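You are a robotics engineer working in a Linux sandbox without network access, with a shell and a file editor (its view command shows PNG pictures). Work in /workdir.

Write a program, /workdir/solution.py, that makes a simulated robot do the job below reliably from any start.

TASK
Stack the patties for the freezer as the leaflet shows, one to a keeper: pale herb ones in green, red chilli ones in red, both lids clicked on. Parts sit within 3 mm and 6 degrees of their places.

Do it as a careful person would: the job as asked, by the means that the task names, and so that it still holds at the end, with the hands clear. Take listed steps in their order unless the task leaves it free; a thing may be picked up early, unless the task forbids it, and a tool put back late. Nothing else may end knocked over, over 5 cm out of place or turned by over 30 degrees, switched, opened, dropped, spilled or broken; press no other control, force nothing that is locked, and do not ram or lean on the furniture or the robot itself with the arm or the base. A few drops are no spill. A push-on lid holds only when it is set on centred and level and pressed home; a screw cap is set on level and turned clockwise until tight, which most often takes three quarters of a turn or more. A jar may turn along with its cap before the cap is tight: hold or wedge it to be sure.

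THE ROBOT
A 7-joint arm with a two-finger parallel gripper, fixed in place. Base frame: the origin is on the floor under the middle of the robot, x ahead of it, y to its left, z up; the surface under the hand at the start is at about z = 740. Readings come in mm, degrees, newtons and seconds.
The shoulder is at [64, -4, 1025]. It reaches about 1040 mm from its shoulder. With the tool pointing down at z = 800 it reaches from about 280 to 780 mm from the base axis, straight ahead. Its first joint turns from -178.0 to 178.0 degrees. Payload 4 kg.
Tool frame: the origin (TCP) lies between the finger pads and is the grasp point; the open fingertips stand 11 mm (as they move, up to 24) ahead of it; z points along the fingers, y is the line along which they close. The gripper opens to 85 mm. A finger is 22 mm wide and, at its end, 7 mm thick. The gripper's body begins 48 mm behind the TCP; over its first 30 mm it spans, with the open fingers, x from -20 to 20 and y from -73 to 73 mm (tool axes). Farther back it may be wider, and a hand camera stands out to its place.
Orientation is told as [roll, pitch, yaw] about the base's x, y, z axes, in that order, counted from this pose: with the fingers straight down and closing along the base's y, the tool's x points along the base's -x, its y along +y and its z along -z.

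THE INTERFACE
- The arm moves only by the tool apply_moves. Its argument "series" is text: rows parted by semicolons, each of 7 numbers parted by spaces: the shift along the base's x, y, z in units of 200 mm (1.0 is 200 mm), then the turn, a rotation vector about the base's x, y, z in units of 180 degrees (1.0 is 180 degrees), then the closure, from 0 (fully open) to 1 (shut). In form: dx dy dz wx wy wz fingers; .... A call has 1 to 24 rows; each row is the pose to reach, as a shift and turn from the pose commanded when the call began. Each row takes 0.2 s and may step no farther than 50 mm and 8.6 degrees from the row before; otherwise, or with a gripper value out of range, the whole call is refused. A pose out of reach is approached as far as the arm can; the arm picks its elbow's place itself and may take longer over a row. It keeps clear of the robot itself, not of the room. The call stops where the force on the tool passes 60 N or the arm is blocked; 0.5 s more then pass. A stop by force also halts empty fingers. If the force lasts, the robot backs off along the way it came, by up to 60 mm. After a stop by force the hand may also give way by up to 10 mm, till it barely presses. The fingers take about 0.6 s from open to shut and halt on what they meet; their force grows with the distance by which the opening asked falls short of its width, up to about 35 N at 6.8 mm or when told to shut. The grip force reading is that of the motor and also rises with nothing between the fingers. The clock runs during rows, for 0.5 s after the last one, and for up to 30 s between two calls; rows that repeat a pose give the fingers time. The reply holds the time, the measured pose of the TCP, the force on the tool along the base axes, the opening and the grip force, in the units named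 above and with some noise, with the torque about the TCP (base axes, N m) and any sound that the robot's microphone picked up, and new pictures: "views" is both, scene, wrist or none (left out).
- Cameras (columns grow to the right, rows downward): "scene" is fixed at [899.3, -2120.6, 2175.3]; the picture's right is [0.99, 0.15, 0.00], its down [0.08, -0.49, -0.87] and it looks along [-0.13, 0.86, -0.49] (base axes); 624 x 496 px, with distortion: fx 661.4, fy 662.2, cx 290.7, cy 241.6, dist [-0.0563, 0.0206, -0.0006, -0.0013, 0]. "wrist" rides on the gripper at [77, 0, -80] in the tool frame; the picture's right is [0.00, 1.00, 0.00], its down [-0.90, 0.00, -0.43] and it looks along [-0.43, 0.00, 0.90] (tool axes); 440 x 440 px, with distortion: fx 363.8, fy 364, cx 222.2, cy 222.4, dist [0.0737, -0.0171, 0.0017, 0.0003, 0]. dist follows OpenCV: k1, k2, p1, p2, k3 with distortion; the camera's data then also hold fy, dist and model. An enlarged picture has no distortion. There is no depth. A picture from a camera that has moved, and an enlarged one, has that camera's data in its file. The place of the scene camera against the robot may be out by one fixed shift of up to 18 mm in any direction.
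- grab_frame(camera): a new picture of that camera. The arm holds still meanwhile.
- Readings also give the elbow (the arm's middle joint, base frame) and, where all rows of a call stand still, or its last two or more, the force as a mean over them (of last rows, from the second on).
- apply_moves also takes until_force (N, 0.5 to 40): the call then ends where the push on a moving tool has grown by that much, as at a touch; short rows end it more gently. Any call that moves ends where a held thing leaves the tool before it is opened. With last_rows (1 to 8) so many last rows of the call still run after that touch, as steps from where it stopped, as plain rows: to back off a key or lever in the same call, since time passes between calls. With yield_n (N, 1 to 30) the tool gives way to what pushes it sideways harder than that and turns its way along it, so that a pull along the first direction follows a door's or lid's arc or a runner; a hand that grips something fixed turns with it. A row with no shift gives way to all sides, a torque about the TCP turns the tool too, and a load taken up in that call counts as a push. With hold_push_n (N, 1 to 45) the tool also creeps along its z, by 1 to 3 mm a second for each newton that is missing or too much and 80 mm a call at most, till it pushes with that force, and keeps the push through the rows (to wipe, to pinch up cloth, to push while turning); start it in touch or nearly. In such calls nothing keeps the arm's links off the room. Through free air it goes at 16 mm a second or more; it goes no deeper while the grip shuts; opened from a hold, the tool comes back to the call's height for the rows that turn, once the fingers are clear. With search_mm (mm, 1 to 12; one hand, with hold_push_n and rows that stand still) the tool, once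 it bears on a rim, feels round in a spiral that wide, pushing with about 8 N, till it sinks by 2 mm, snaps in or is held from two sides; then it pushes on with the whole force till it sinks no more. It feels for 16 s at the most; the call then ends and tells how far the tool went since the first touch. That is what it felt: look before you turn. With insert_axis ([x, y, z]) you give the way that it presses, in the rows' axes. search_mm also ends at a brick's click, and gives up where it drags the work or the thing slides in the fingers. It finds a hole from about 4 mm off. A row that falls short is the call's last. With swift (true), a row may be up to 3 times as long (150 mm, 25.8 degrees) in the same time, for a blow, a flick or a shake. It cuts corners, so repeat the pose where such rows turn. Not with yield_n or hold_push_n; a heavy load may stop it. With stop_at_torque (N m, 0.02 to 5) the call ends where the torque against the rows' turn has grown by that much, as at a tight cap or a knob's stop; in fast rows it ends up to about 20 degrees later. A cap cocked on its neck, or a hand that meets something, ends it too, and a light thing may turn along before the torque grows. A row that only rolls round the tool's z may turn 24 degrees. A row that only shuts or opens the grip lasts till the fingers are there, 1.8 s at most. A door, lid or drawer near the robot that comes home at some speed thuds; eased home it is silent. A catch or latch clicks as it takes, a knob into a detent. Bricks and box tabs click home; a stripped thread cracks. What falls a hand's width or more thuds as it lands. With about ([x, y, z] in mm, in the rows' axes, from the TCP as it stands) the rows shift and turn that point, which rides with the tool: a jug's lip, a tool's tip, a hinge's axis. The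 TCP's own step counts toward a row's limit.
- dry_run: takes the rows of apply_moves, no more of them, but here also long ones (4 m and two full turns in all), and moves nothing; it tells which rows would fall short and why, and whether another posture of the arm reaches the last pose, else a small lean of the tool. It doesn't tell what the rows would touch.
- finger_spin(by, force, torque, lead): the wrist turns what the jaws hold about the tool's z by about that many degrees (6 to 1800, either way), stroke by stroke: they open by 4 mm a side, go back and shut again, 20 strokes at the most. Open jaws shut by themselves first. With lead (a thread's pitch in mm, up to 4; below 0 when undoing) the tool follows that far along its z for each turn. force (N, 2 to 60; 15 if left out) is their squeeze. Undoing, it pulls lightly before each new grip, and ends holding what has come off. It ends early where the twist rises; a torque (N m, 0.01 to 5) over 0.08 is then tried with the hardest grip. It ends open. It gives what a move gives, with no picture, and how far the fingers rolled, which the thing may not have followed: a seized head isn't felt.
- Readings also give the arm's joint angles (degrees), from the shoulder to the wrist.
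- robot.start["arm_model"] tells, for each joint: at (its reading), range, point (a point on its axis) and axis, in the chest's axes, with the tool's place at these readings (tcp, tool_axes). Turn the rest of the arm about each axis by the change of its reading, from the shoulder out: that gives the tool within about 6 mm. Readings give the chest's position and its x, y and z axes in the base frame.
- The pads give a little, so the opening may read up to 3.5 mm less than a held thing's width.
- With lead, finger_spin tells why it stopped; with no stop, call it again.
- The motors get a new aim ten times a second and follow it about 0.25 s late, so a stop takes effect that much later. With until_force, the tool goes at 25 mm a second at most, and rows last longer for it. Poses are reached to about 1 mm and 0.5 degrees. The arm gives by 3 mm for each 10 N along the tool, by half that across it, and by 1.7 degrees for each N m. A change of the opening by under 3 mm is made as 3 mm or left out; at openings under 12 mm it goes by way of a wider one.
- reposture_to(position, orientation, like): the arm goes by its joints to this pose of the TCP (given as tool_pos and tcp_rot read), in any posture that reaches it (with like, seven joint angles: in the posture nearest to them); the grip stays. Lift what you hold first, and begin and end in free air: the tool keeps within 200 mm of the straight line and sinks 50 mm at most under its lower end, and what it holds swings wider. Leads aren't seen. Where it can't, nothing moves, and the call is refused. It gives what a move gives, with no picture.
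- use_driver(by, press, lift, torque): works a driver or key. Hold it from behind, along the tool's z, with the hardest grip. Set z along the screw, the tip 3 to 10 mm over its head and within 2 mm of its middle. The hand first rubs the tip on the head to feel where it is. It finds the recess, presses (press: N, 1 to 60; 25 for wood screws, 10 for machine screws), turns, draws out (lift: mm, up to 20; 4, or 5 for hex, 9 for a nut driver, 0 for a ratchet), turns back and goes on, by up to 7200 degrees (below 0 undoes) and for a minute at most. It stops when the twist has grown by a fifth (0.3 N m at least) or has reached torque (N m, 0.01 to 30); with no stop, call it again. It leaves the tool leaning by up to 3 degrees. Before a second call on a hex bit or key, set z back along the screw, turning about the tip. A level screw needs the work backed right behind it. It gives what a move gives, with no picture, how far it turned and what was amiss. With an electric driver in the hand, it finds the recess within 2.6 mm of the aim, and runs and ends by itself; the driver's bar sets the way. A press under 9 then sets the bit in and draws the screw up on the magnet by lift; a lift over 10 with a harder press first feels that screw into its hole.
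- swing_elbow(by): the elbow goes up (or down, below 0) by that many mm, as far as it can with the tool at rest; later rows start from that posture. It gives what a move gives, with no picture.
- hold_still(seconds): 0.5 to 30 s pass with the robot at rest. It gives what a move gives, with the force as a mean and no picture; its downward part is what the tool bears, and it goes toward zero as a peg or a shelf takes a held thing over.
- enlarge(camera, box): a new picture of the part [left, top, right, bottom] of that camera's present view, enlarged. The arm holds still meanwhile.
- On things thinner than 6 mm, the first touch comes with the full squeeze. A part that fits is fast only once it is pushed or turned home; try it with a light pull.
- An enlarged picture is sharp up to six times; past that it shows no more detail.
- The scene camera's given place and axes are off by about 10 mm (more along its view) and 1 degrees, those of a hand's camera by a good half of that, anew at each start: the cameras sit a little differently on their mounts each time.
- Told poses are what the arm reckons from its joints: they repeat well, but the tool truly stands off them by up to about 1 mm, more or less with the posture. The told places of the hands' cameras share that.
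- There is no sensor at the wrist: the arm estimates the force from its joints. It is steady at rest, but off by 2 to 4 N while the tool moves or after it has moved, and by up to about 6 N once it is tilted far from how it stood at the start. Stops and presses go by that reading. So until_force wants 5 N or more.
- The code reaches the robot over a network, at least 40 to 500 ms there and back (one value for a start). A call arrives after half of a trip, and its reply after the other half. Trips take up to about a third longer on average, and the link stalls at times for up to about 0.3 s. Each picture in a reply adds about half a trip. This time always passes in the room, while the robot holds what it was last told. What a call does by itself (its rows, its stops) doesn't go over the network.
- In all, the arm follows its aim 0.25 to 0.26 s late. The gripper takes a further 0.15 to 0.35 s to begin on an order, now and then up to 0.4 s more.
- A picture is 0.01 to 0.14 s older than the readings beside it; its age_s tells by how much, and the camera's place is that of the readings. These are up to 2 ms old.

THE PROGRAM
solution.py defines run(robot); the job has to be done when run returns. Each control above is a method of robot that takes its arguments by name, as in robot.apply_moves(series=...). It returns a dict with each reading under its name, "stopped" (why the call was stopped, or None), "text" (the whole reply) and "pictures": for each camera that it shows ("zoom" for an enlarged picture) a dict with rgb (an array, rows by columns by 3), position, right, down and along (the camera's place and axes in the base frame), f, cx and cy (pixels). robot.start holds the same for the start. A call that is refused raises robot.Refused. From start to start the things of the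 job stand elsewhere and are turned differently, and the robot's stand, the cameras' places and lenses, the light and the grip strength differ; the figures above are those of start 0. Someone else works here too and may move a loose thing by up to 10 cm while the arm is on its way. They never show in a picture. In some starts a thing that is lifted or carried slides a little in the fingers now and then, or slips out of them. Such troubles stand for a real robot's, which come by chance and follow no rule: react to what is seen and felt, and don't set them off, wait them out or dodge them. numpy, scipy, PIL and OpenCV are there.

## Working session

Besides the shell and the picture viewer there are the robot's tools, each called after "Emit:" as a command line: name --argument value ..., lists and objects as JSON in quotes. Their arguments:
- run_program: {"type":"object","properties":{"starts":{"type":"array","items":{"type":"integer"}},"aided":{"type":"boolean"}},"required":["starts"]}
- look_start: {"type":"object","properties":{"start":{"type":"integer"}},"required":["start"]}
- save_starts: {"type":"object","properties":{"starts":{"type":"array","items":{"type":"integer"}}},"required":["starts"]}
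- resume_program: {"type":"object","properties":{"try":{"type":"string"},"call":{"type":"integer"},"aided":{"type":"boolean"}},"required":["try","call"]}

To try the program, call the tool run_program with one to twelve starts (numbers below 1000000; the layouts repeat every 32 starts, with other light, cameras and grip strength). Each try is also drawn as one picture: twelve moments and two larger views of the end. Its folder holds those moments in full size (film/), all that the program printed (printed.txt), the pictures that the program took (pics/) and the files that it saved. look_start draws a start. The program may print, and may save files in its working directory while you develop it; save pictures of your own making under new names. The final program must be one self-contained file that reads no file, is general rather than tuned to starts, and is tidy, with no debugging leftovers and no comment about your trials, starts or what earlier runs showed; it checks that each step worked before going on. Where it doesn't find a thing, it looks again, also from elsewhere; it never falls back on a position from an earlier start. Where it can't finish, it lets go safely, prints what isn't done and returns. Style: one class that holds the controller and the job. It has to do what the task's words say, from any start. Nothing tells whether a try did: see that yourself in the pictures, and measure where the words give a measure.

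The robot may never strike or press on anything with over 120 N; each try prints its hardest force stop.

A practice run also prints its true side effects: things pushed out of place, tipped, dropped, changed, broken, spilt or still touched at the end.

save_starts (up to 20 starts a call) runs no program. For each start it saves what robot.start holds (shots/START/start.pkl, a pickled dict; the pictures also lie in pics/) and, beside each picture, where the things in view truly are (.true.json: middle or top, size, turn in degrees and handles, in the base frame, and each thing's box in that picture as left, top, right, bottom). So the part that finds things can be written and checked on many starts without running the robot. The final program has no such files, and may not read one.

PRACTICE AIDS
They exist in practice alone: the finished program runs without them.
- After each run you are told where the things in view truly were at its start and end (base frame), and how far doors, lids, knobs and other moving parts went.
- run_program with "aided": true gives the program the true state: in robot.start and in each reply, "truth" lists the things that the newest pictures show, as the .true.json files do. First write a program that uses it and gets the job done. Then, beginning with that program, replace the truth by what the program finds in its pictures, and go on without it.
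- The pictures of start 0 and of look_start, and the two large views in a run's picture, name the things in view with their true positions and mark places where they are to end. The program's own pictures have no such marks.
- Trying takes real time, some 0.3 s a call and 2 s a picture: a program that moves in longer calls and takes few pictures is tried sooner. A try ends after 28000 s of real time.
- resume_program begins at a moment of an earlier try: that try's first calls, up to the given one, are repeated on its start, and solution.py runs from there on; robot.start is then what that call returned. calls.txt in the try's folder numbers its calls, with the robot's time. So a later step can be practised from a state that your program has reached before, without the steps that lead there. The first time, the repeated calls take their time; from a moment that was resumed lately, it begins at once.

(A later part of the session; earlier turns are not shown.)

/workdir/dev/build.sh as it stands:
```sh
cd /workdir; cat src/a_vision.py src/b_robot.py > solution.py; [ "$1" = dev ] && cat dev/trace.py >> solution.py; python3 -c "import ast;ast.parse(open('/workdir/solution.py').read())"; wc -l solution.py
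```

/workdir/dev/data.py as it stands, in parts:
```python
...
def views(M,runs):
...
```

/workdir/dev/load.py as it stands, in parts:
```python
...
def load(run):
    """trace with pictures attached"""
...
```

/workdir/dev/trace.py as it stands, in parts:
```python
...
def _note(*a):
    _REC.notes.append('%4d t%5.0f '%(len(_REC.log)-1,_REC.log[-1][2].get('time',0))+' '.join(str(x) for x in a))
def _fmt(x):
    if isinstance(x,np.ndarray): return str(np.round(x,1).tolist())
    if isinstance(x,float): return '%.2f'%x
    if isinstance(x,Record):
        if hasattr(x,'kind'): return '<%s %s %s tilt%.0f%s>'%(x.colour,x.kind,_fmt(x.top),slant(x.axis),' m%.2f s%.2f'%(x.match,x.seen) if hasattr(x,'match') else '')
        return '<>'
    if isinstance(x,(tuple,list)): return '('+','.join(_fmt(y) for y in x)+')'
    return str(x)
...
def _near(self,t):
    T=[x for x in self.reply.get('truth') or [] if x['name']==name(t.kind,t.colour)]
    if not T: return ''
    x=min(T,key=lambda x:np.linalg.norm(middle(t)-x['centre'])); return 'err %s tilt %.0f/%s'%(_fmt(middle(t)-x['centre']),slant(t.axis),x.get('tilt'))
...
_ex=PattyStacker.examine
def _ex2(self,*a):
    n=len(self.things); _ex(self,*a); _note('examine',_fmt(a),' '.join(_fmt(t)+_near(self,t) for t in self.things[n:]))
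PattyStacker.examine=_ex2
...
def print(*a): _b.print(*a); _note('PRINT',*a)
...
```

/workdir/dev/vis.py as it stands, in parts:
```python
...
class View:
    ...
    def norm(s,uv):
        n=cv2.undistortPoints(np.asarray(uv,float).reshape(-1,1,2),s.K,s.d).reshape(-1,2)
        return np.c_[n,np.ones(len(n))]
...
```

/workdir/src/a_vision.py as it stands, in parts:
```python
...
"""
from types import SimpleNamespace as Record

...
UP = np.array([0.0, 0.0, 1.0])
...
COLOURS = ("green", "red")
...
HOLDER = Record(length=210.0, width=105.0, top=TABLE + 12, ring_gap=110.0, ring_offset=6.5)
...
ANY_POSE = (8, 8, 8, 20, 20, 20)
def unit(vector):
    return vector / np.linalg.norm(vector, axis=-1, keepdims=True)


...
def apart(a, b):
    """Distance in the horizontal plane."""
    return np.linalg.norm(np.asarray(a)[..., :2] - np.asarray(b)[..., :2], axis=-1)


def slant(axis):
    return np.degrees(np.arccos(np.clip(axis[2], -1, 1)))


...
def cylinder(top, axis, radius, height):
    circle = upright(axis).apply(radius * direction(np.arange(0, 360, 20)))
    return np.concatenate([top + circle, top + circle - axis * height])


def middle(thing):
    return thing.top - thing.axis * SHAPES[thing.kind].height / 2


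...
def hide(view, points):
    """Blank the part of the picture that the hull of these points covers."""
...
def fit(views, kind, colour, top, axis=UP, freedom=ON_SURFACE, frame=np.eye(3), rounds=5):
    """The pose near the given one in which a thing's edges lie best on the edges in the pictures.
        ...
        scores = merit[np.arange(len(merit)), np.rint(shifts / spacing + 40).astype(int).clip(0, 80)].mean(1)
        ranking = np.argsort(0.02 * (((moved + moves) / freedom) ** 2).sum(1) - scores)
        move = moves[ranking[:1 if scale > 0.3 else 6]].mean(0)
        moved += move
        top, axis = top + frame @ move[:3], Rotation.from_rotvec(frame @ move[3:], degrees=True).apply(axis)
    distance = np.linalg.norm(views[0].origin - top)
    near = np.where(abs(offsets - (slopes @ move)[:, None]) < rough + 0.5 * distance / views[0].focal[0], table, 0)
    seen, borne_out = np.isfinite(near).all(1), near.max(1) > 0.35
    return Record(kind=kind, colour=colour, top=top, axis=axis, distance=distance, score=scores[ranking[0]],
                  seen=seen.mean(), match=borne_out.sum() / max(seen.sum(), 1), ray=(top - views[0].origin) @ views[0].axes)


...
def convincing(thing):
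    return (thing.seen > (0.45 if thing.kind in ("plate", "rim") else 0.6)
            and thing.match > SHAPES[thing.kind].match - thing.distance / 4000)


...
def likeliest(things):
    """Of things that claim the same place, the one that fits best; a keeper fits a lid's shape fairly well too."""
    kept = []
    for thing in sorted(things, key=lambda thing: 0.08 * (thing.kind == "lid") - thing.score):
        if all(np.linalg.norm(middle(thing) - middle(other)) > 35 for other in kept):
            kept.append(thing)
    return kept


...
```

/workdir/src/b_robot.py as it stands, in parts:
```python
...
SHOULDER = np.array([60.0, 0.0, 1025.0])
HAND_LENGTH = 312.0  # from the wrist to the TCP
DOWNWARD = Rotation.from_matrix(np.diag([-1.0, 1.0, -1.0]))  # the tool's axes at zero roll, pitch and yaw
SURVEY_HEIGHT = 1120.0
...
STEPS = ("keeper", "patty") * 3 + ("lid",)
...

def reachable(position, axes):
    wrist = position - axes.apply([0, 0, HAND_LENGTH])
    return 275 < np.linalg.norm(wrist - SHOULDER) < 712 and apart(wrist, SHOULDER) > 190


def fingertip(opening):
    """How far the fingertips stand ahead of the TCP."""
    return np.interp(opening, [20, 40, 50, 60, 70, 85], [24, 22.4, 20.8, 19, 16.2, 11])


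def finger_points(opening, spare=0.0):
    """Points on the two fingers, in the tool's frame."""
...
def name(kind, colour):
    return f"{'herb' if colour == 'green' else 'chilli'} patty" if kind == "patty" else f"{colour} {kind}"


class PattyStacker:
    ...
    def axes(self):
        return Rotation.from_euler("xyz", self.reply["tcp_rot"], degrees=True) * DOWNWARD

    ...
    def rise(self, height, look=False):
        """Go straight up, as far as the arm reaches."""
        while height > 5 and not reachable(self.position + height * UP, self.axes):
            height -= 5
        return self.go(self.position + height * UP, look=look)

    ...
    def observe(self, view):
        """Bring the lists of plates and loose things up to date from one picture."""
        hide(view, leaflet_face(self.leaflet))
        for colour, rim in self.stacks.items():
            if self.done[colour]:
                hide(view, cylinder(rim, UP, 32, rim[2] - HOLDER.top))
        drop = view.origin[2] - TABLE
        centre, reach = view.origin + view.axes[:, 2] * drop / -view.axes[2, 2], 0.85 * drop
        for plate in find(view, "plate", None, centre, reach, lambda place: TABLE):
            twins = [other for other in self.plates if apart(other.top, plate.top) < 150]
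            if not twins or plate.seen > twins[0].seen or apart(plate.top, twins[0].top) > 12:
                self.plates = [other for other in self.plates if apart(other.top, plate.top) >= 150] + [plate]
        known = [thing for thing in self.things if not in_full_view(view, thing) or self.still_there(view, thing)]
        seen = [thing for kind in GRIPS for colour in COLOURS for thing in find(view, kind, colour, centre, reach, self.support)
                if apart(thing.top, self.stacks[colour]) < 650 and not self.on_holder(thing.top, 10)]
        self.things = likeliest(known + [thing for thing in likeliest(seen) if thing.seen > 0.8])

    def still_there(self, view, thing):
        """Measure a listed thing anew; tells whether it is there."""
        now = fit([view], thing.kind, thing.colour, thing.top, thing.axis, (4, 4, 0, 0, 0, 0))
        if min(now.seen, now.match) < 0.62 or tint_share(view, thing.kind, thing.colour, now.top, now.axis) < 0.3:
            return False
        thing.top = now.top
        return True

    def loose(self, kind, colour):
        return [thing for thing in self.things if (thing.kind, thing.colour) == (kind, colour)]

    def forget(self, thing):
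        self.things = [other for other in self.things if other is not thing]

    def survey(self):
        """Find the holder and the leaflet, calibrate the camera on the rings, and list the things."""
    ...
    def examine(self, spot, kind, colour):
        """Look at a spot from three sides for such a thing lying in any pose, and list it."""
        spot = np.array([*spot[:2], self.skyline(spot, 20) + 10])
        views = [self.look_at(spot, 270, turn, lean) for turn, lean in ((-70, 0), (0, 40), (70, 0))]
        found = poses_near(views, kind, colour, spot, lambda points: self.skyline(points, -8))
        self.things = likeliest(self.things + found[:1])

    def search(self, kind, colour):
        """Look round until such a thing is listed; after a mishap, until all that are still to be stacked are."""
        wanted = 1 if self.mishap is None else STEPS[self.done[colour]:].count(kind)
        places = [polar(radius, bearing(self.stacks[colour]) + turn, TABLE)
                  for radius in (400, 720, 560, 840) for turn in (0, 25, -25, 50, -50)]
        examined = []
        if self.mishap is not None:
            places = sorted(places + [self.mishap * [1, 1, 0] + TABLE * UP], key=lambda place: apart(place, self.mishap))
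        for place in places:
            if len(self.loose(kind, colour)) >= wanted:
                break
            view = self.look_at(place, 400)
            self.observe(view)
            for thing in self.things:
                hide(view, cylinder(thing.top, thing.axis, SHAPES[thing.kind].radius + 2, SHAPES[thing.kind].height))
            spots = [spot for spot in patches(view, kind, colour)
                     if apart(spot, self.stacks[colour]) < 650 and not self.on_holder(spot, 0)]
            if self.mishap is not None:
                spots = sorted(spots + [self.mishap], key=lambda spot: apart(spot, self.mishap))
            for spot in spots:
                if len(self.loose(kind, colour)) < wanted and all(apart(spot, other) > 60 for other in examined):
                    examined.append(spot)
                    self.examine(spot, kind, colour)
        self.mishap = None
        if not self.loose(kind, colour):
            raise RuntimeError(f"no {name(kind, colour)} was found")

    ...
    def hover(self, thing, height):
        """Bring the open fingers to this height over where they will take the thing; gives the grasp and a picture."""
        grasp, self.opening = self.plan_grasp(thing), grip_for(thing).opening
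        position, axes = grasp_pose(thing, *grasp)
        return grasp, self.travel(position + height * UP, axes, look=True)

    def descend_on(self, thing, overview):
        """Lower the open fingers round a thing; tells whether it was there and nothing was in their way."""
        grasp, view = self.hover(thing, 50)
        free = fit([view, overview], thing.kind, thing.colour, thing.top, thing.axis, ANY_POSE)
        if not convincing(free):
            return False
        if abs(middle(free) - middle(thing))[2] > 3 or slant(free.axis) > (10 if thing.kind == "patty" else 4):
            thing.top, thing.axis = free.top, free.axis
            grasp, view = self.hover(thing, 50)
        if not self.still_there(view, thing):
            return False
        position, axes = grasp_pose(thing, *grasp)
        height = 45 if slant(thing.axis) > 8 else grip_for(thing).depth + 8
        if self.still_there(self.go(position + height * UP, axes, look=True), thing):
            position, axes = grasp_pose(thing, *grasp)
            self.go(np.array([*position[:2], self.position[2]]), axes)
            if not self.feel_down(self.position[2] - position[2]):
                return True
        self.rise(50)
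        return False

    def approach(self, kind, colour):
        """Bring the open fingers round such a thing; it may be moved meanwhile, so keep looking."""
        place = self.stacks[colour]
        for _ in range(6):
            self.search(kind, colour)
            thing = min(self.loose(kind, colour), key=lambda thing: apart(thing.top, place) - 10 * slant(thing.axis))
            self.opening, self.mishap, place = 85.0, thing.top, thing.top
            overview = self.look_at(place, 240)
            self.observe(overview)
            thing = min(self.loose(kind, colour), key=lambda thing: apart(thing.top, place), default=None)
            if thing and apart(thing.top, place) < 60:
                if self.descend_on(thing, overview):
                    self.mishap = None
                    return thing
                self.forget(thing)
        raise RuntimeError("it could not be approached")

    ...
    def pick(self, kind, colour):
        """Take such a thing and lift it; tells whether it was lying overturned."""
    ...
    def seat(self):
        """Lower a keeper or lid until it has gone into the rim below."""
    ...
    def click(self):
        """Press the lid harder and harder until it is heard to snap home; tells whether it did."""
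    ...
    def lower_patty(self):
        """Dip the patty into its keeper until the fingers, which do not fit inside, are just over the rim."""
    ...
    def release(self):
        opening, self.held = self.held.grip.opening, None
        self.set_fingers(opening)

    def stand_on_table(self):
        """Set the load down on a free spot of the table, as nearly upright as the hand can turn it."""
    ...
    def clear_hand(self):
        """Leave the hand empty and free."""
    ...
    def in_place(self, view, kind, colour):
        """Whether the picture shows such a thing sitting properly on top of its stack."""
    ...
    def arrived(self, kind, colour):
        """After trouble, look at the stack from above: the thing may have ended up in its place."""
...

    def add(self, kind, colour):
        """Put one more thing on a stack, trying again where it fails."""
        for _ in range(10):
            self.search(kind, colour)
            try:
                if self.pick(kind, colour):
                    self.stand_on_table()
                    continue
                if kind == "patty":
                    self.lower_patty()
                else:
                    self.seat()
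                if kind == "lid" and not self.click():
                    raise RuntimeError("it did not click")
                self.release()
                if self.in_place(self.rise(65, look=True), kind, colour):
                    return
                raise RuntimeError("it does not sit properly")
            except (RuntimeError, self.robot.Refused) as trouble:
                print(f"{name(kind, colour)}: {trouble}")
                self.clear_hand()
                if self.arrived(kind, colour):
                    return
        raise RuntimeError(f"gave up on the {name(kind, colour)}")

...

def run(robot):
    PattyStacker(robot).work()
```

```bash
cd /workdir/dev && cat load.py && OMP_NUM_THREADS=1 python3 - <<'E'
import pickle,numpy as np
L=pickle.load(open('/workdir/runs/030_start45/trace.pkl','rb'))
for i in range(22,len(L)):
    k,kw,r=L[i]
    print(i,k,r['tool_pos'],r['tcp_rot'],[round(j) for j in r['joint angles']],r['elbow'],r['stopped'])
print(L[29][2]['text'][:1500])
print(L[0][2]['arm_model'])
E
cd ../runs; grep -c "" 02[678]*/notes.txt | head -3; for d in 02[678]_*; do awk '/plan_grasp/{n++; if(prev) print FILENAME": "$0} {prev=($0 ~ /plan_grasp/)}' $d/notes.txt; done
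```

```text
import pickle, glob, sys, cv2, numpy as np
def load(run):
    """trace with pictures attached"""
    log=pickle.load(open('/workdir/runs/%s/trace.pkl'%run,'rb'))
    f=sorted(glob.glob('/workdir/runs/%s/pics/*_wrist.png'%run),key=lambda x:int(x.split('/')[-1].split('_')[0]))
    rs=[r for _,_,r in log if 'wrist' in (r.get('pictures') or {})]
    if len(f)==len(rs)-1: f=[None]+f
    assert len(f)==len(rs),(len(f),len(rs))
    for r,x in zip(rs,f): r['pictures']['wrist']['file']=x
    return log
def pic(r):
    p=dict(r['pictures']['wrist']); p['rgb']=cv2.imread(p['file'])[...,::-1].copy(); return p
if __name__=='__main__':
    import subprocess
    log=load(sys.argv[1]); fs=[]
    for a in sys.argv[3:]:
        lo,hi=(a.split('-')*2)[:2] if '-' not in a else a.split('-')
        fs+=[(i,log[i][2]['pictures']['wrist']['file']) for i in range(int(lo),min(int(hi)+1,len(log))) if 'wrist' in (log[i][2].get('pictures') or {})]
    ims=[]
    for i,f in fs:
        im=cv2.imread(f); cv2.putText(im,str(i),(2,14),0,0.5,(0,255,255),1); ims.append(cv2.resize(im,(330,330),interpolation=cv2.INTER_AREA))
    c=int(sys.argv[2])
    while len(ims)%c: ims.append(np.zeros_like(ims[0]))
    cv2.imwrite('/tmp/s.png',np.vstack([np.hstack(ims[i:i+c]) for i in range(0,len(ims),c)]))
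22 apply_moves [573.8, 102.1, 799.6] [0.0, 0.1, -168.9] [19, 45, 13, 89, -12, 47, 10] [342.9, 91.2, 1323.1] None
23 apply_moves [574.1, 102.0, 844.9] [0.0, 0.1, -168.9] [19, 41, 14, 87, -11, 53, 9] [321.9, 86.0, 1343.1] None
24 apply_moves [574.3, 101.7, 845.0] [0.5, 77.7, -168.2] [-3, 71, -16, 143, 5, -110, 19] [458.0, -23.8, 1160.2] None
25 apply_moves [574.3, 101.8, 844.9] [0.5, 77.6, -168.2] [-3, 71, -16, 143, 5, -110, 19] [458.0, -23.8, 1160.2] None
26 apply_moves [574.3, 101.8, 844.9] [0.5, 77.6, -168.2] [-3, 71, -16, 143, 5, -110, 19] [458.0, -23.8, 1160.2] None
27 apply_moves [574.3, 101.8, 844.9] [0.5, 77.6, -168.2] [-3, 71, -16, 143, 5, -110, 19] [458.0, -23.8, 1160.2] None
28 apply_moves [574.1, 101.7, 849.9] [0.5, 77.6, -168.2] [-3, 70, -16, 144, 5, -109, 19] [455.2, -24.1, 1167.0] None
29 apply_moves [567.3, 102.2, 851.6] [1.0, 75.2, -167.6] [-19, 77, -38, 145, 7, -105, 43] [446.0, -137.1, 1123.0] None
30 apply_moves [567.2, 102.2, 851.1] [0.8, 75.2, -167.7] [-19, 77, -38, 145, 7, -105, 43] [445.0, -138.0, 1123.0] None
31 apply_moves [567.8, 101.8, 856.5] [1.1, 75.4, -167.6] [-29, 89, -54, 145, 9, -102, 65] [423.0, -213.1, 1039.9] None
32 apply_moves [568.0, 102.6, 860.7] [0.7, 75.2, -167.7] [-39, 121, -85, 145, 9, -97, 111] [336.0, -240.2, 816.0] None
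time: 86.0
tool_pos: [567.3, 102.2, 851.6]
tcp_rot: [1.0, 75.2, -167.6]
contact_force: [0.1, 1.3, 0.4]
ft_torque: [-0.14, 0.14, -0.24]
grip_width: 85.2
finger_force: 0.1
joint angles: [-18.6, 77.1, -37.9, 145.0, 6.7, -104.7, 42.8]
elbow: [446.0, -137.1, 1123.0]
out of reach, approached as far as the arm can: row 2 (row 2: joint 4 at its end (1 is at the shoulder); short by 6.0 mm and 2.0 degrees)
joints allow a turn about the tool's z of: [290.0, -140.0]
chest position: [-0.2, 0.0, 1024.9]
chest axes: [[1.0, 0.0, 0.0], [0.0, 1.0, 0.0001], [0.0, -0.0001, 1.0]]
{'at': [59.79, 16.74, -0.6, 86.36, 0.15, 76.86, 119.6], 'range': [[-175.0, 175.0], [-126.0, 126.0], [-175.0, 175.0], [2.0, 145.0], [-175.0, 175.0], [-117.0, 117.0], [-175.0, 175.0]], 'point': [[60.0, 0.0, -128.4], [64.6, -2.7, 0.0], [100.6, 46.5, 201.5], [125.6, 102.0, 402.9], [220.3, 281.7, 355.7], [271.1, 371.5, 331.7], [270.9, 371.7, 164.2]], 'axis': [[0.0, 0.0, 1.0], [-0.8642, 0.5032, 0.0], [-0.1449, -0.2489, -0.9576], [-0.8692, 0.4944, 0.003], [-0.4809, -0.8469, 0.2267], [-0.8695, 0.4939, 0.0004], [0.0, -0.0007, 1.0]], 'slides': [False, False, False, False, False, False, False], 'tcp': [270.9, 371.8, 22.2], 'tool_axes': [[-1.0, -0.0001, 0.0], [-0.0001, 1.0, 0.0007], [0.0, 0.0007, -1.0]]}
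026_start0/notes.txt:181
026_start1/notes.txt:177
026_start2/notes.txt:175
026_start3/notes.txt:  229 t  519 plan_grasp (<green lid [439.1, 0.9, 776.0] tilt0 m0.67 s1.00>) -> (0,18) 
026_start3/notes.txt:  231 t  526 plan_grasp (<green lid [439.1, 0.9, 776.0] tilt0 m0.67 s1.00>) -> (0,18) 
026_start3/notes.txt:  233 t  532 plan_grasp (<green lid [439.1, 0.9, 776.0] tilt0 m0.67 s1.00>) -> (0,18) 
026_start3/notes.txt:  235 t  538 plan_grasp (<green lid [439.1, 0.9, 776.0] tilt0 m0.67 s1.00>) -> (0,18) 
026_start3/notes.txt:  237 t  545 plan_grasp (<green lid [439.1, 0.9, 776.0] tilt0 m0.67 s1.00>) -> (0,18) 
026_start3/notes.txt:  244 t  563 plan_grasp (<green lid [439.1, 0.9, 776.0] tilt0 m0.67 s1.00>) -> (0,18) 
026_start3/notes.txt:  246 t  570 plan_grasp (<green lid [439.1, 0.9, 776.0] tilt0 m0.67 s1.00>) -> (0,18) 
026_start3/notes.txt:  248 t  576 plan_grasp (<green lid [439.1, 0.9, 776.0] tilt0 m0.67 s1.00>) -> (0,18) 
026_start3/notes.txt:  250 t  582 plan_grasp (<green lid [439.1, 0.9, 776.0] tilt0 m0.67 s1.00>) -> (0,18) 
026_start3/notes.txt:  252 t  589 plan_grasp (<green lid [439.1, 0.9, 776.0] tilt0 m0.67 s1.00>) -> (0,18) 
026_start3/notes.txt:  259 t  608 plan_grasp (<green lid [439.1, 0.9, 776.0] tilt0 m0.67 s1.00>) -> (0,18) 
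026_start3/notes.txt:  261 t  614 plan_grasp (<green lid [439.1, 0.9, 776.0] tilt0 m0.67 s1.00>) -> (0,18) 
026_start3/notes.txt:  263 t  620 plan_grasp (<green lid [439.1, 0.9, 776.0] tilt0 m0.67 s1.00>) -> (0,18) 
026_start3/notes.txt:  265 t  626 plan_grasp (<green lid [439.1, 0.9, 776.0] tilt0 m0.67 s1.00>) -> (0,18) 
026_start3/notes.txt:  267 t  633 plan_grasp (<green lid [439.1, 0.9, 776.0] tilt0 m0.67 s1.00>) -> (0,18) 
026_start3/notes.txt:  274 t  651 plan_grasp (<green lid [439.1, 0.9, 776.0] tilt0 m0.67 s1.00>) -> (0,18) 
026_start3/notes.txt:  276 t  658 plan_grasp (<green lid [439.1, 0.9, 776.0] tilt0 m0.67 s1.00>) -> (0,18) 
026_start3/notes.txt:  278 t  664 plan_grasp (<green lid [439.1, 0.9, 776.0] tilt0 m0.67 s1.00>) -> (0,18) 
026_start3/notes.txt:  280 t  671 plan_grasp (<green lid [439.1, 0.9, 776.0] tilt0 m0.67 s1.00>) -> (0,18) 
026_start3/notes.txt:  282 t  677 plan_grasp (<green lid [439.1, 0.9, 776.0] tilt0 m0.67 s1.00>) -> (0,18) 
026_start3/notes.txt:  289 t  696 plan_grasp (<green lid [439.1, 0.9, 776.0] tilt0 m0.67 s1.00>) -> (0,18) 
026_start3/notes.txt:  291 t  702 plan_grasp (<green lid [439.1, 0.9, 776.0] tilt0 m0.67 s1.00>) -> (0,18) 
026_start3/notes.txt:  293 t  709 plan_grasp (<green lid [439.1, 0.9, 776.0] tilt0 m0.67 s1.00>) -> (0,18) 
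026_start3/notes.txt:  295 t  716 plan_grasp (<green lid [439.1, 0.9, 776.0] tilt0 m0.67 s1.00>) -> (0,18) 
026_start3/notes.txt:  297 t  722 plan_grasp (<green lid [439.1, 0.9, 776.0] tilt0 m0.67 s1.00>) -> (0,18) 
026_start3/notes.txt:  304 t  741 plan_grasp (<green lid [439.1, 0.9, 776.0] tilt0 m0.67 s1.00>) -> (0,18) 
026_start3/notes.txt:  306 t  747 plan_grasp (<green lid [439.1, 0.9, 776.0] tilt0 m0.67 s1.00>) -> (0,18) 
026_start3/notes.txt:  308 t  754 plan_grasp (<green lid [439.1, 0.9, 776.0] tilt0 m0.67 s1.00>) -> (0,18) 
026_start3/notes.txt:  310 t  761 plan_grasp (<green lid [439.1, 0.9, 776.0] tilt0 m0.67 s1.00>) -> (0,18) 
026_start3/notes.txt:  312 t  767 plan_grasp (<green lid [439.1, 0.9, 776.0] tilt0 m0.67 s1.00>) -> (0,18) 
026_start3/notes.txt:  319 t  786 plan_grasp (<green lid [439.1, 0.9, 776.0] tilt0 m0.67 s1.00>) -> (0,18) 
026_start3/notes.txt:  321 t  792 plan_grasp (<green lid [439.1, 0.9, 776.0] tilt0 m0.67 s1.00>) -> (0,18) 
026_start3/notes.txt:  323 t  799 plan_grasp (<green lid [439.1, 0.9, 776.0] tilt0 m0.67 s1.00>) -> (0,18) 
026_start3/notes.txt:  325 t  805 plan_grasp (<green lid [439.1, 0.9, 776.0] tilt0 m0.67 s1.00>) -> (0,18) 
026_start3/notes.txt:  327 t  812 plan_grasp (<green lid [439.1, 0.9, 776.0] tilt0 m0.67 s1.00>) -> (0,18) 
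026_start3/notes.txt:  334 t  831 plan_grasp (<green lid [439.1, 0.9, 776.0] tilt0 m0.67 s1.00>) -> (0,18) 
026_start3/notes.txt:  336 t  838 plan_grasp (<green lid [439.1, 0.9, 776.0] tilt0 m0.67 s1.00>) -> (0,18) 
026_start3/notes.txt:  338 t  844 plan_grasp (<green lid [439.1, 0.9, 776.0] tilt0 m0.67 s1.00>) -> (0,18) 
026_start3/notes.txt:  340 t  850 plan_grasp (<green lid [439.1, 0.9, 776.0] tilt0 m0.67 s1.00>) -> (0,18) 
026_start3/notes.txt:  342 t  857 plan_grasp (<green lid [439.1, 0.9, 776.0] tilt0 m0.67 s1.00>) -> (0,18) 
026_start3/notes.txt:  349 t  876 plan_grasp (<green lid [439.1, 0.9, 776.0] tilt0 m0.67 s1.00>) -> (0,18) 
026_start3/notes.txt:  351 t  882 plan_grasp (<green lid [439.1, 0.9, 776.0] tilt0 m0.67 s1.00>) -> (0,18) 
026_start3/notes.txt:  353 t  889 plan_grasp (<green lid [439.1, 0.9, 776.0] tilt0 m0.67 s1.00>) -> (0,18) 
026_start3/notes.txt:  355 t  895 plan_grasp (<green lid [439.1, 0.9, 776.0] tilt0 m0.67 s1.00>) -> (0,18) 
026_start3/notes.txt:  357 t  902 plan_grasp (<green lid [439.1, 0.9, 776.0] tilt0 m0.67 s1.00>) -> (0,18) 
026_start3/notes.txt:  364 t  920 plan_grasp (<green lid [439.1, 0.9, 776.0] tilt0 m0.67 s1.00>) -> (0,18) 
026_start3/notes.txt:  366 t  927 plan_grasp (<green lid [439.1, 0.9, 776.0] tilt0 m0.67 s1.00>) -> (0,18) 
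026_start3/notes.txt:  368 t  933 plan_grasp (<green lid [439.1, 0.9, 776.0] tilt0 m0.67 s1.00>) -> (0,18) 
026_start3/notes.txt:  370 t  940 plan_grasp (<green lid [439.1, 0.9, 776.0] tilt0 m0.67 s1.00>) -> (0,18) 
026_start3/notes.txt:  372 t  946 plan_grasp (<green lid [439.1, 0.9, 776.0] tilt0 m0.67 s1.00>) -> (0,18) 
```

```bash
cd /workdir && cp src/a_vision.py dev/a_vision_v2.py && cp src/b_robot.py dev/b_robot_v2.py && python3 - <<'E'
import re
a=open('src/a_vision.py').read(); b=open('src/b_robot.py').read()
def rep(s,x,y):
    assert s.count(x)==1,(s.count(x),x); return s.replace(x,y)
a=rep(a,'from types import SimpleNamespace as Record','from copy import deepcopy\nfrom types import SimpleNamespace as Record')
a=rep(a,'''    return Record(kind=kind, colour=colour, top=top, axis=axis, distance=distance, score=scores[ranking[0]],
                  seen=seen.mean(), match=borne_out.sum() / max(seen.sum(), 1), ray=(top - views[0].origin) @ views[0].axes)''',
'''    return Record(kind=kind, colour=colour, top=top, axis=axis, views=len(views), score=scores[ranking[0]],
                  seen=seen.mean(), match=borne_out.sum() / max(seen.sum(), 1),
                  distance=distance, ray=(top - views[0].origin) @ views[0].axes)''')
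a=rep(a,'''    """Of things that claim the same place, the one that fits best; a keeper fits a lid's shape fairly well too."""
    kept = []
    for thing in sorted(things, key=lambda thing: 0.08 * (thing.kind == "lid") - thing.score):''',
'''    """Of things that claim the same place, the best attested; a keeper fits a lid's shape fairly well too."""
    kept = []
    for thing in sorted(things, key=lambda thing: (-thing.views, 0.08 * (thing.kind == "lid") - thing.score)):''')
b=rep(b,'''HAND_LENGTH = 312.0  # from the wrist to the TCP
''','''UPPER_ARM, FOREARM, HAND_LENGTH = 421.0, 314.0, 312.0  # the last from the wrist to the TCP
''')
b=rep(b,'''def reachable(position, axes):
    wrist = position - axes.apply([0, 0, HAND_LENGTH])
    return 275 < np.linalg.norm(wrist - SHOULDER) < 712 and apart(wrist, SHOULDER) > 190
''','''def reachable(position, axes):
    """Whether the arm takes this pose with its elbow up and no joint near its end."""
    fingers = axes.apply(UP)
    wrist = position - HAND_LENGTH * fingers - SHOULDER
    span = np.linalg.norm(wrist)
    if not 275 < span < 712 or np.hypot(*wrist[:2]) < 190:
        return False
    dip = np.arccos((span ** 2 + FOREARM ** 2 - UPPER_ARM ** 2) / (2 * span * FOREARM))
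    forearm = Rotation.from_rotvec(dip * unit(np.cross(UP, wrist))).apply(wrist / span)
    return forearm @ fingers > np.cos(np.radians(112))
''')
b=rep(b,'hide(view, cylinder(rim, UP, 32, rim[2] - HOLDER.top))','hide(view, cylinder(rim, UP, 36, rim[2] - HOLDER.top))')
b=rep(b,'''        free = fit([view, overview], thing.kind, thing.colour, thing.top, thing.axis, ANY_POSE)
        if not convincing(free):
            return False
        if abs(middle(free) - middle(thing))[2] > 3 or slant(free.axis) > (10 if thing.kind == "patty" else 4):
            thing.top, thing.axis = free.top, free.axis
            grasp, view = self.hover(thing, 50)
        if not self.still_there(view, thing):
            return False
''','''        free = fit([view, overview], thing.kind, thing.colour, thing.top, thing.axis, ANY_POSE)
        askew = abs(middle(free) - middle(thing))[2] > 3 or slant(free.axis) > (10 if thing.kind == "patty" else 4)
        if thing.views == 1 and (askew or not convincing(free)) or not self.still_there(view, thing):
            return False
''')
b=rep(b,'''            self.observe(overview)
            thing = min(self.loose(kind, colour), key=lambda thing: apart(thing.top, place), default=None)
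            if thing and apart(thing.top, place) < 60:
                if self.descend_on(thing, overview):
                    self.mishap = None
                    return thing
                self.forget(thing)
''','''            self.observe(deepcopy(overview))
            thing = min(self.loose(kind, colour), key=lambda thing: apart(thing.top, place), default=None)
            if thing and apart(thing.top, place) < 60:
                if self.descend_on(thing, overview):
                    self.mishap = None
                    return thing
                self.forget(thing)
                self.examine(thing.top, kind, colour)
''')
b=rep(b,'''            raise RuntimeError(f"no {name(kind, colour)} was found")''','''            raise LookupError(f"no {name(kind, colour)} was found")''')
b=rep(b,b[b.index('    def add(self'):b.index('def run(robot)')],'''    def stack(self, kind, colour):
        """Take such a thing and set it on its stack."""
        for _ in range(5):
            if not self.pick(kind, colour):
                break
            self.stand_on_table()
        else:
            raise RuntimeError("it does not stay upright")
        if kind == "patty":
            self.lower_patty()
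        else:
            self.seat()
        if kind == "lid" and not self.click():
            raise RuntimeError("it did not click")
        self.release()
        if not self.in_place(self.rise(65, look=True), kind, colour):
            raise RuntimeError("it does not sit properly")

    def add(self, kind, colour):
        """Put one more thing on a stack, trying again where it fails."""
        for attempt in range(10):
            try:
                if attempt:
                    self.clear_hand()
                if not (attempt and self.arrived(kind, colour)):
                    self.stack(kind, colour)
                return
            except (RuntimeError, self.robot.Refused) as trouble:
                print(f"{name(kind, colour)}: {trouble}")
        raise RuntimeError(f"gave up on the {name(kind, colour)}")

    def work(self):
        try:
            self.survey()
            for kind in STEPS:
                for colour in COLOURS:
                    self.add(kind, colour)
                    self.done[colour] += 1
            print("Both stacks are filled and closed.")
        except (RuntimeError, LookupError, self.robot.Refused) as trouble:
            missing = [name(kind, colour) for colour in COLOURS for kind in STEPS[self.done[colour]:]]
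            print(f"Stopped: {trouble}. Not stacked: {', '.join(missing)}.")
        with suppress(RuntimeError, self.robot.Refused):
            self.clear_hand()


''')
a=rep(a,'from copy import deepcopy','from contextlib import suppress\nfrom copy import deepcopy')
open('src/a_vision.py','w').write(a); open('src/b_robot.py','w').write(b)
t=open('dev/trace.py').read()
t=rep(t,"n=len(self.things); _ex(self,*a); _note('examine',_fmt(a),' '.join(_fmt(t)+_near(self,t) for t in self.things[n:]))","o=list(self.things); _ex(self,*a); _note('examine',_fmt(a),' '.join(_fmt(t)+_near(self,t) for t in self.things if not any(t is x for x in o)))")
open('dev/trace.py','w').write(t)
E
sh dev/build.sh; cd dev; OMP_NUM_THREADS=1 python3 - <<'E'
import sys,pickle,glob,numpy as np
sys.path.insert(0,'/workdir')
import solution as S
from scipy.spatial.transform import Rotation
err=[];bad=0;n=0
for f in glob.glob('/workdir/runs/0[23][089]_*/trace.pkl'):
    for k,kw,r in pickle.load(open(f,'rb'))[3:]:
        ax=Rotation.from_euler('xyz',r['tcp_rot'],degrees=True)*S.DOWNWARD
        fi=ax.apply(S.UP); w=np.array(r['tool_pos'])-312*fi-S.SHOULDER; span=np.linalg.norm(w)
        dip=np.arccos((span**2+314**2-421**2)/(2*span*314)); fo=Rotation.from_rotvec(dip*S.unit(np.cross(S.UP,w))).apply(w/span)
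        b=np.degrees(np.arccos(fo@fi)); err.append((b,abs(r['joint angles'][5]))); n+=1; bad+=not S.reachable(np.array(r['tool_pos']),ax)
e=np.array(err); print(n,bad,np.percentile(e[:,0]-e[:,1],[0,1,10,50,90,99,100]),e.max(0))
print(np.round(e[e[:,1]>100]))
E
```

```text
1177 solution.py
3752 33 [-28.68502813 -21.01136143  -7.36306203  -0.41977352   0.26241205
   0.96123153  13.33224689] [118.40526046 117.8       ]
[[112. 110.]
 [111. 110.]
 [111. 110.]
 [111. 110.]
 [111. 109.]
 [108. 105.]
 [108. 105.]
 [107. 102.]
 [107. 109.]
 [108. 110.]
 [118. 117.]
 [118. 117.]
 [118. 118.]
 [ 91. 100.]
 [ 93. 103.]
 [ 92. 103.]
 [ 91. 103.]
 [ 91. 103.]
 [ 92. 104.]
 [ 92. 104.]
 [ 91. 103.]
 [ 91. 103.]
 [ 91. 104.]
 [ 92. 104.]
 [ 84. 101.]
 [ 92. 104.]
 [ 92. 104.]
 [ 92. 104.]
 [ 92. 104.]
 [ 91. 104.]
 [ 84. 100.]
 [ 91. 103.]
 [ 91. 104.]
 [ 91. 103.]
 [ 92. 104.]
 [ 91. 104.]
 [ 84. 101.]
 [ 91. 103.]
 [ 91. 103.]
 [ 91. 103.]
 [ 91. 104.]
 [ 91. 103.]
 [107. 107.]
 [ 93. 100.]]
```

```bash
cd /workdir; grep -l swing_elbow runs/*/calls.txt | head; OMP_NUM_THREADS=1 python3 - <<'E'
import pickle,glob,numpy as np
for f in sorted(glob.glob('/workdir/runs/0[23][06789]_*/trace.pkl')):
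    if '020' in f: continue
    L=pickle.load(open(f,'rb'))[3:]
    J=np.array([r['joint angles'] for _,_,r in L]); E=np.array([r['elbow'] for _,_,r in L])
    print(f.split('/')[-2],'j3',J[:,2].min(),J[:,2].max(),'j5',J[:,4].min(),J[:,4].max(),'j6',J[:,5].min(),J[:,5].max(),'j7',J[:,6].min(),J[:,6].max(),'elbow z',E[:,2].min())
E
```

```text
026_start0 j3 -40.1 22.0 j5 -13.0 25.9 j6 2.9 88.6 j7 -76.7 66.4 elbow z 1142.9
026_start1 j3 -42.8 22.2 j5 -13.7 24.1 j6 -16.5 88.6 j7 -80.5 60.7 elbow z 1124.0
026_start2 j3 -48.1 20.7 j5 -14.1 30.6 j6 16.1 88.8 j7 -83.4 58.5 elbow z 1158.1
026_start3 j3 -40.9 46.3 j5 -44.6 6.5 j6 6.6 88.7 j7 -75.1 77.7 elbow z 1229.9
027_start10 j3 -50.8 36.3 j5 -44.3 67.9 j6 14.8 88.4 j7 -175.1 83.5 elbow z 1198.9
027_start3 j3 -41.0 31.4 j5 -36.6 6.5 j6 14.4 88.7 j7 -75.0 78.0 elbow z 1229.0
027_start4 j3 -56.1 21.6 j5 -13.6 35.7 j6 -1.6 92.6 j7 -78.9 64.1 elbow z 1136.0
027_start5 j3 -50.9 23.1 j5 -14.0 42.6 j6 -3.3 94.8 j7 -76.9 66.7 elbow z 1120.0
027_start6 j3 -40.6 21.3 j5 -13.6 21.8 j6 0.8 94.3 j7 -78.8 63.7 elbow z 1145.9
027_start7 j3 -40.4 19.9 j5 -14.8 18.0 j6 6.3 92.8 j7 -76.9 64.9 elbow z 1157.0
027_start8 j3 -40.5 21.0 j5 -13.7 19.5 j6 -5.1 94.7 j7 -77.3 65.4 elbow z 1133.0
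027_start9 j3 -47.7 22.7 j5 -12.9 25.4 j6 18.3 88.8 j7 -83.7 58.5 elbow z 1170.0
028_start11 j3 -40.1 22.3 j5 -13.5 21.6 j6 -4.2 92.1 j7 -78.8 62.8 elbow z 1139.9
028_start12 j3 -40.4 21.4 j5 -13.5 23.3 j6 20.1 97.1 j7 -78.5 63.6 elbow z 1139.0
028_start13 j3 -39.8 39.1 j5 -39.3 9.3 j6 14.3 88.9 j7 -81.8 76.3 elbow z 1166.1
028_start14 j3 -40.3 22.8 j5 -13.4 21.3 j6 1.9 88.6 j7 -80.1 62.0 elbow z 1157.9
028_start15 j3 -40.0 27.8 j5 -14.0 15.0 j6 51.9 88.7 j7 -11.5 14.7 elbow z 1431.1
028_start34 j3 -39.0 29.0 j5 -13.4 14.4 j6 51.6 88.9 j7 -10.9 14.3 elbow z 1431.0
028_start35 j3 -40.6 35.9 j5 -38.0 5.6 j6 14.6 88.7 j7 -75.0 77.9 elbow z 1229.1
028_start42 j3 -56.4 36.0 j5 -45.0 66.9 j6 17.0 88.6 j7 -175.3 84.2 elbow z 1191.9
029_start15 j3 -66.2 39.6 j5 -13.4 81.0 j6 -39.6 106.9 j7 -81.0 68.5 elbow z 1168.1
029_start34 j3 -55.3 87.8 j5 -29.3 155.9 j6 -74.4 117.8 j7 -150.0 71.8 elbow z 1158.1
029_start45 j3 -38.9 34.3 j5 -40.2 8.9 j6 -30.4 88.6 j7 -82.1 77.0 elbow z 1183.9
030_start36 j3 -40.4 21.1 j5 -13.9 18.0 j6 -60.8 89.0 j7 -77.8 64.6 elbow z 1185.9
030_start38 j3 -81.6 58.0 j5 -44.3 89.8 j6 -45.8 104.0 j7 -91.7 69.5 elbow z 1147.1
030_start45 j3 -85.1 22.7 j5 -40.7 9.7 j6 -109.9 88.6 j7 -81.8 111.3 elbow z 816.0
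```

```bash
cd /workdir; OMP_NUM_THREADS=1 python3 - <<'E'
import pickle,glob,numpy as np
for run in ('027_start10','028_start42'):
    L=pickle.load(open('/workdir/runs/%s/trace.pkl'%run,'rb'))
    for i,(k,kw,r) in enumerate(L):
        if i<22 or abs(r['joint angles'][6])>100:
            print(i,k,r['tool_pos'],r['tcp_rot'],[round(j) for j in r['joint angles']],r['elbow'],[l[:110] for l in r['text'].split('\n') if 'reach' in l] if i else '')
    print()
E
```

```text
0 start [523.9, -143.9, 994.9] [0.0, 0.1, 0.0] [10, 30, 44, 83, -21, 75, -144] [273.9, 29.1, 1386.0] 
1 apply_moves [523.5, -143.8, 1120.0] [0.0, 0.0, 0.0] [8, 27, 45, 63, -19, 96, -148] [255.9, 17.8, 1396.9] []
2 reposture_to [459.9, 0.1, 1120.3] [0.0, 0.3, 179.9] [1, 12, 2, 80, 0, 88, 0] [143.9, -4.0, 1437.1] []
3 apply_moves [460.1, 0.1, 1119.8] [0.0, 0.2, 179.9] [1, 12, 2, 80, 0, 88, 0] [145.0, -3.9, 1436.9] []
4 apply_moves [342.4, -283.0, 1120.8] [0.2, 28.9, 135.4] [-19, -10, 22, 108, 7, 52, -6] [-6.0, 17.0, 1440.0] []
5 apply_moves [460.1, 0.3, 1119.1] [0.0, 28.7, 179.8] [0, -8, 0, 107, 0, 52, 0] [1.2, -6.0, 1441.1] []
6 apply_moves [342.6, 282.8, 1120.0] [0.0, 29.2, -134.9] [20, -8, -20, 107, -6, 52, 7] [2.0, -27.8, 1441.0] []
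7 apply_moves [59.9, 399.3, 1120.2] [-0.3, 29.2, -90.3] [40, -10, -40, 107, -14, 53, 15] [2.0, -57.2, 1438.0] []
8 apply_moves [673.1, 97.1, 1119.9] [0.1, 28.7, -171.0] [12, 22, 5, 72, -3, 57, 2] [216.1, 27.9, 1415.1] []
9 apply_moves [630.2, -241.7, 1119.6] [0.0, 28.9, 157.4] [-13, 22, 16, 73, -9, 57, 7] [213.0, -41.1, 1414.9] []
10 apply_moves [416.1, -507.6, 1120.4] [0.1, 29.3, 124.6] [-38, 22, 27, 74, -15, 57, 10] [185.0, -105.0, 1413.0] []
11 apply_moves [519.7, -164.0, 958.7] [-0.3, 10.0, 87.2] [10, 30, 36, 90, -9, 62, -67] [269.0, 30.0, 1389.0] []
12 apply_moves [463.7, -171.0, 894.3] [0.3, 5.0, 156.9] [-12, 25, 16, 107, -9, 45, 8] [232.1, -41.0, 1407.0] []
13 apply_moves [498.5, -216.9, 958.9] [-0.3, 9.8, -132.9] [-34, 28, -2, 88, -10, 64, 84] [217.9, -112.9, 1398.2] []
14 apply_moves [415.4, -173.0, 891.3] [0.1, 25.1, 176.9] [-41, 14, -6, 132, -44, 17, 74] [134.9, -72.9, 1432.2] []
15 apply_moves [360.8, -11.1, 921.3] [0.3, 10.1, 178.1] [1, 3, 3, 131, 0, 36, 0] [81.1, -5.0, 1445.1] []
16 apply_moves [382.8, -11.3, 824.8] [-0.3, -0.1, 178.0] [0, 24, 3, 127, -3, 29, 4] [231.0, -6.0, 1409.0] []
17 apply_moves [385.1, -11.1, 802.5] [0.2, 0.0, 178.1] [0, 27, 3, 128, -3, 25, 3] [254.0, -3.9, 1398.1] []
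18 apply_moves [384.1, -11.3, 802.8] [0.2, 0.0, 178.1] [0, 27, 3, 128, -3, 24, 3] [253.0, -4.2, 1398.1] []
19 apply_moves [383.8, -11.4, 775.2] [0.1, 0.0, 178.0] [0, 32, 2, 129, -4, 19, 4] [281.7, -7.2, 1382.0] []
20 apply_moves [383.8, -11.3, 775.6] [-0.2, 0.0, 177.7] [-1, 32, 2, 129, -4, 19, 4] [282.1, -8.9, 1382.1] []
21 apply_moves [383.8, -11.3, 775.6] [-0.2, 0.0, 177.7] [-1, 32, 2, 129, -4, 19, 4] [282.1, -8.9, 1382.1] []
82 apply_moves [292.8, -13.2, 828.2] [-0.1, 36.3, 89.6] [25, 33, -15, 135, 48, 51, -173] [266.9, 88.9, 1379.8] []
83 apply_moves [293.3, -11.4, 805.8] [0.0, 35.8, 90.2] [29, 36, -9, 136, 50, 45, -175] [277.9, 115.0, 1365.8] []
84 apply_moves [294.6, -12.3, 805.8] [-0.1, 35.9, 90.2] [30, 36, -7, 136, 50, 44, -174] [274.9, 119.0, 1367.1] []
85 apply_moves [294.3, -12.4, 778.1] [0.0, 35.9, 90.2] [42, 41, 8, 137, 47, 33, -171] [270.8, 178.9, 1342.0] []
86 apply_moves [294.4, -12.2, 778.3] [-0.1, 35.8, 90.2] [42, 41, 8, 137, 47, 33, -171] [269.8, 179.0, 1342.9] []
87 apply_moves [294.5, -12.2, 778.3] [-0.1, 35.8, 90.2] [42, 41, 8, 137, 47, 33, -171] [269.8, 179.0, 1342.9] []
88 apply_moves [294.6, -12.6, 802.9] [-0.1, 35.8, 90.2] [44, 36, 11, 137, 41, 36, -163] [243.1, 168.0, 1363.9] []
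89 apply_moves [446.6, -57.5, 847.8] [0.4, 36.2, 119.9] [32, 30, 18, 131, 67, 29, -139] [240.1, 107.9, 1389.0] []
90 apply_moves [471.5, -114.0, 836.4] [-0.3, 35.7, 112.5] [24, 34, 21, 126, 64, 26, -134] [277.1, 89.0, 1374.2] []
91 apply_moves [471.8, -114.0, 829.2] [-0.3, 35.7, 112.5] [23, 35, 20, 126, 66, 25, -137] [283.1, 90.1, 1369.9] []
92 apply_moves [471.9, -114.1, 829.4] [0.3, 35.5, 112.8] [23, 34, 19, 126, 65, 26, -136] [284.0, 86.9, 1370.1] []
93 apply_moves [472.1, -113.9, 820.2] [0.0, 35.7, 112.7] [24, 36, 21, 126, 68, 24, -139] [292.1, 96.9, 1362.2] []
94 apply_moves [472.2, -113.8, 820.2] [0.0, 35.7, 112.7] [24, 36, 21, 126, 68, 24, -139] [292.1, 96.9, 1362.2] []
95 apply_moves [472.2, -113.8, 820.2] [-0.1, 35.7, 112.7] [24, 36, 21, 126, 68, 24, -139] [292.1, 96.9, 1362.2] []
96 apply_moves [471.9, -114.0, 885.1] [-0.1, 35.7, 112.7] [20, 26, 15, 123, 56, 34, -122] [235.2, 58.0, 1403.1] []

0 start [446.8, -107.0, 1035.6] [0.0, 0.0, 0.1] [13, 15, 37, 94, -9, 74, -154] [172.1, 19.1, 1430.0] 
1 apply_moves [447.1, -107.2, 1120.5] [0.0, 0.0, 0.1] [13, 13, 38, 80, -8, 89, -156] [157.2, 16.0, 1434.0] []
2 reposture_to [460.1, -0.3, 1120.0] [-0.1, 0.1, 179.8] [3, 12, 4, 80, -1, 89, 1] [145.1, -0.9, 1437.1] []
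3 apply_moves [460.1, -0.4, 1120.0] [-0.1, 0.1, 179.8] [3, 12, 4, 80, -1, 89, 1] [145.1, -0.9, 1437.1] []
4 apply_moves [342.4, -282.7, 1119.9] [0.3, 29.1, 135.4] [-17, -10, 23, 108, 8, 52, -7] [-9.0, 14.9, 1440.0] []
5 apply_moves [460.0, 0.7, 1120.5] [0.1, 28.6, 179.7] [0, -8, 0, 107, 0, 52, -1] [0.9, -5.2, 1440.8] []
6 apply_moves [342.6, 282.6, 1119.4] [-0.3, 29.3, -134.9] [20, -9, -20, 107, -7, 52, 8] [1.1, -27.1, 1441.0] []
7 apply_moves [59.9, 399.7, 1119.8] [0.3, 28.9, -90.0] [39, -10, -41, 106, -14, 53, 14] [1.9, -55.9, 1437.9] []
8 apply_moves [673.2, 98.7, 1120.4] [0.0, 29.0, -170.6] [12, 22, 5, 73, -3, 57, 2] [214.9, 27.9, 1415.1] []
9 apply_moves [630.9, -240.6, 1119.5] [-0.3, 28.8, 156.7] [-13, 22, 16, 73, -9, 57, 6] [213.0, -41.0, 1414.0] []
10 apply_moves [416.9, -507.5, 1120.7] [0.2, 29.3, 125.5] [-38, 22, 26, 74, -15, 57, 11] [184.0, -105.2, 1413.1] []
11 apply_moves [522.6, -163.4, 959.0] [-0.1, 9.9, 87.3] [10, 30, 36, 89, -9, 63, -67] [271.2, 29.0, 1388.1] []
12 apply_moves [464.7, -170.6, 893.7] [-0.1, 5.0, 157.0] [-12, 25, 15, 107, -9, 45, 9] [232.1, -43.0, 1406.9] []
13 apply_moves [501.0, -216.0, 958.8] [0.3, 9.9, -132.8] [-33, 27, 0, 88, -11, 63, 84] [220.1, -109.1, 1399.0] []
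14 apply_moves [416.7, -173.3, 891.6] [-0.1, 25.0, 177.1] [-40, 14, -4, 131, -45, 18, 75] [136.9, -71.1, 1432.0] []
15 apply_moves [361.4, -11.3, 921.2] [-0.1, 10.2, 177.9] [2, 3, 5, 131, -1, 36, 1] [80.9, -4.8, 1445.0] []
16 apply_moves [384.6, -11.6, 824.6] [0.1, -0.2, 177.9] [1, 24, 4, 127, -3, 30, 3] [232.8, -1.9, 1409.1] []
17 apply_moves [383.7, -11.7, 803.2] [0.1, 0.2, 177.9] [0, 27, 4, 128, -4, 24, 4] [253.0, -4.0, 1398.8] []
18 apply_moves [384.7, -12.3, 803.5] [0.1, 0.2, 177.9] [0, 27, 4, 128, -4, 24, 4] [253.0, -4.0, 1398.8] []
19 apply_moves [384.5, -12.2, 774.0] [0.0, 0.1, 177.9] [0, 32, 3, 129, -4, 19, 5] [283.3, -7.2, 1381.0] []
20 apply_moves [384.6, -12.3, 774.5] [-0.5, 0.1, 177.9] [-1, 32, 2, 129, -5, 19, 5] [282.9, -10.9, 1382.1] []
21 apply_moves [384.6, -12.3, 774.5] [-0.5, 0.1, 177.9] [-1, 32, 2, 129, -5, 19, 5] [282.9, -10.9, 1382.1] []
82 apply_moves [293.4, -13.2, 827.3] [0.0, 36.1, 89.6] [25, 33, -14, 135, 48, 50, -173] [266.8, 88.9, 1379.9] []
83 apply_moves [293.0, -12.4, 806.5] [-0.1, 36.0, 89.9] [29, 36, -9, 136, 50, 45, -175] [278.2, 115.0, 1365.9] []
84 apply_moves [294.2, -12.3, 806.4] [-0.2, 36.0, 90.0] [30, 36, -7, 136, 50, 44, -174] [274.1, 119.9, 1367.1] []
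85 apply_moves [294.4, -11.7, 777.8] [-0.1, 36.1, 90.0] [43, 41, 10, 137, 46, 33, -170] [267.0, 185.1, 1340.8] []
86 apply_moves [294.3, -12.0, 777.8] [-0.1, 36.0, 90.0] [43, 41, 10, 137, 46, 33, -170] [267.0, 185.1, 1340.8] []
87 apply_moves [294.3, -12.0, 777.8] [-0.1, 36.0, 90.0] [43, 41, 10, 137, 46, 33, -170] [267.0, 185.1, 1340.8] []
88 apply_moves [294.3, -11.8, 802.3] [-0.1, 36.0, 90.0] [46, 36, 13, 137, 40, 36, -162] [240.0, 175.0, 1362.9] []
89 apply_moves [447.1, -57.6, 848.2] [0.0, 36.0, 119.7] [34, 30, 21, 131, 66, 27, -138] [238.0, 113.0, 1389.0] []
90 apply_moves [471.7, -113.6, 836.1] [0.1, 35.9, 112.7] [24, 34, 21, 126, 64, 26, -134] [278.0, 91.9, 1373.0] []
91 apply_moves [471.9, -113.3, 828.4] [0.1, 35.9, 112.7] [25, 35, 22, 126, 65, 24, -136] [283.9, 98.0, 1367.0] []
92 apply_moves [472.0, -114.5, 829.4] [0.0, 35.9, 112.7] [25, 35, 22, 126, 65, 24, -136] [284.1, 97.1, 1368.0] []
93 apply_moves [472.4, -113.9, 819.7] [0.0, 35.9, 112.7] [26, 37, 23, 126, 67, 23, -138] [292.2, 105.0, 1360.0] []
94 apply_moves [472.3, -114.0, 819.7] [0.1, 35.9, 112.7] [26, 37, 23, 126, 67, 23, -138] [292.2, 105.0, 1360.0] []
95 apply_moves [472.3, -113.9, 819.8] [0.1, 36.2, 112.7] [26, 37, 24, 126, 67, 23, -139] [292.0, 107.0, 1359.0] []
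96 apply_moves [472.1, -114.3, 884.9] [0.1, 36.2, 112.7] [22, 26, 18, 123, 55, 34, -122] [236.0, 65.0, 1401.0] []
```

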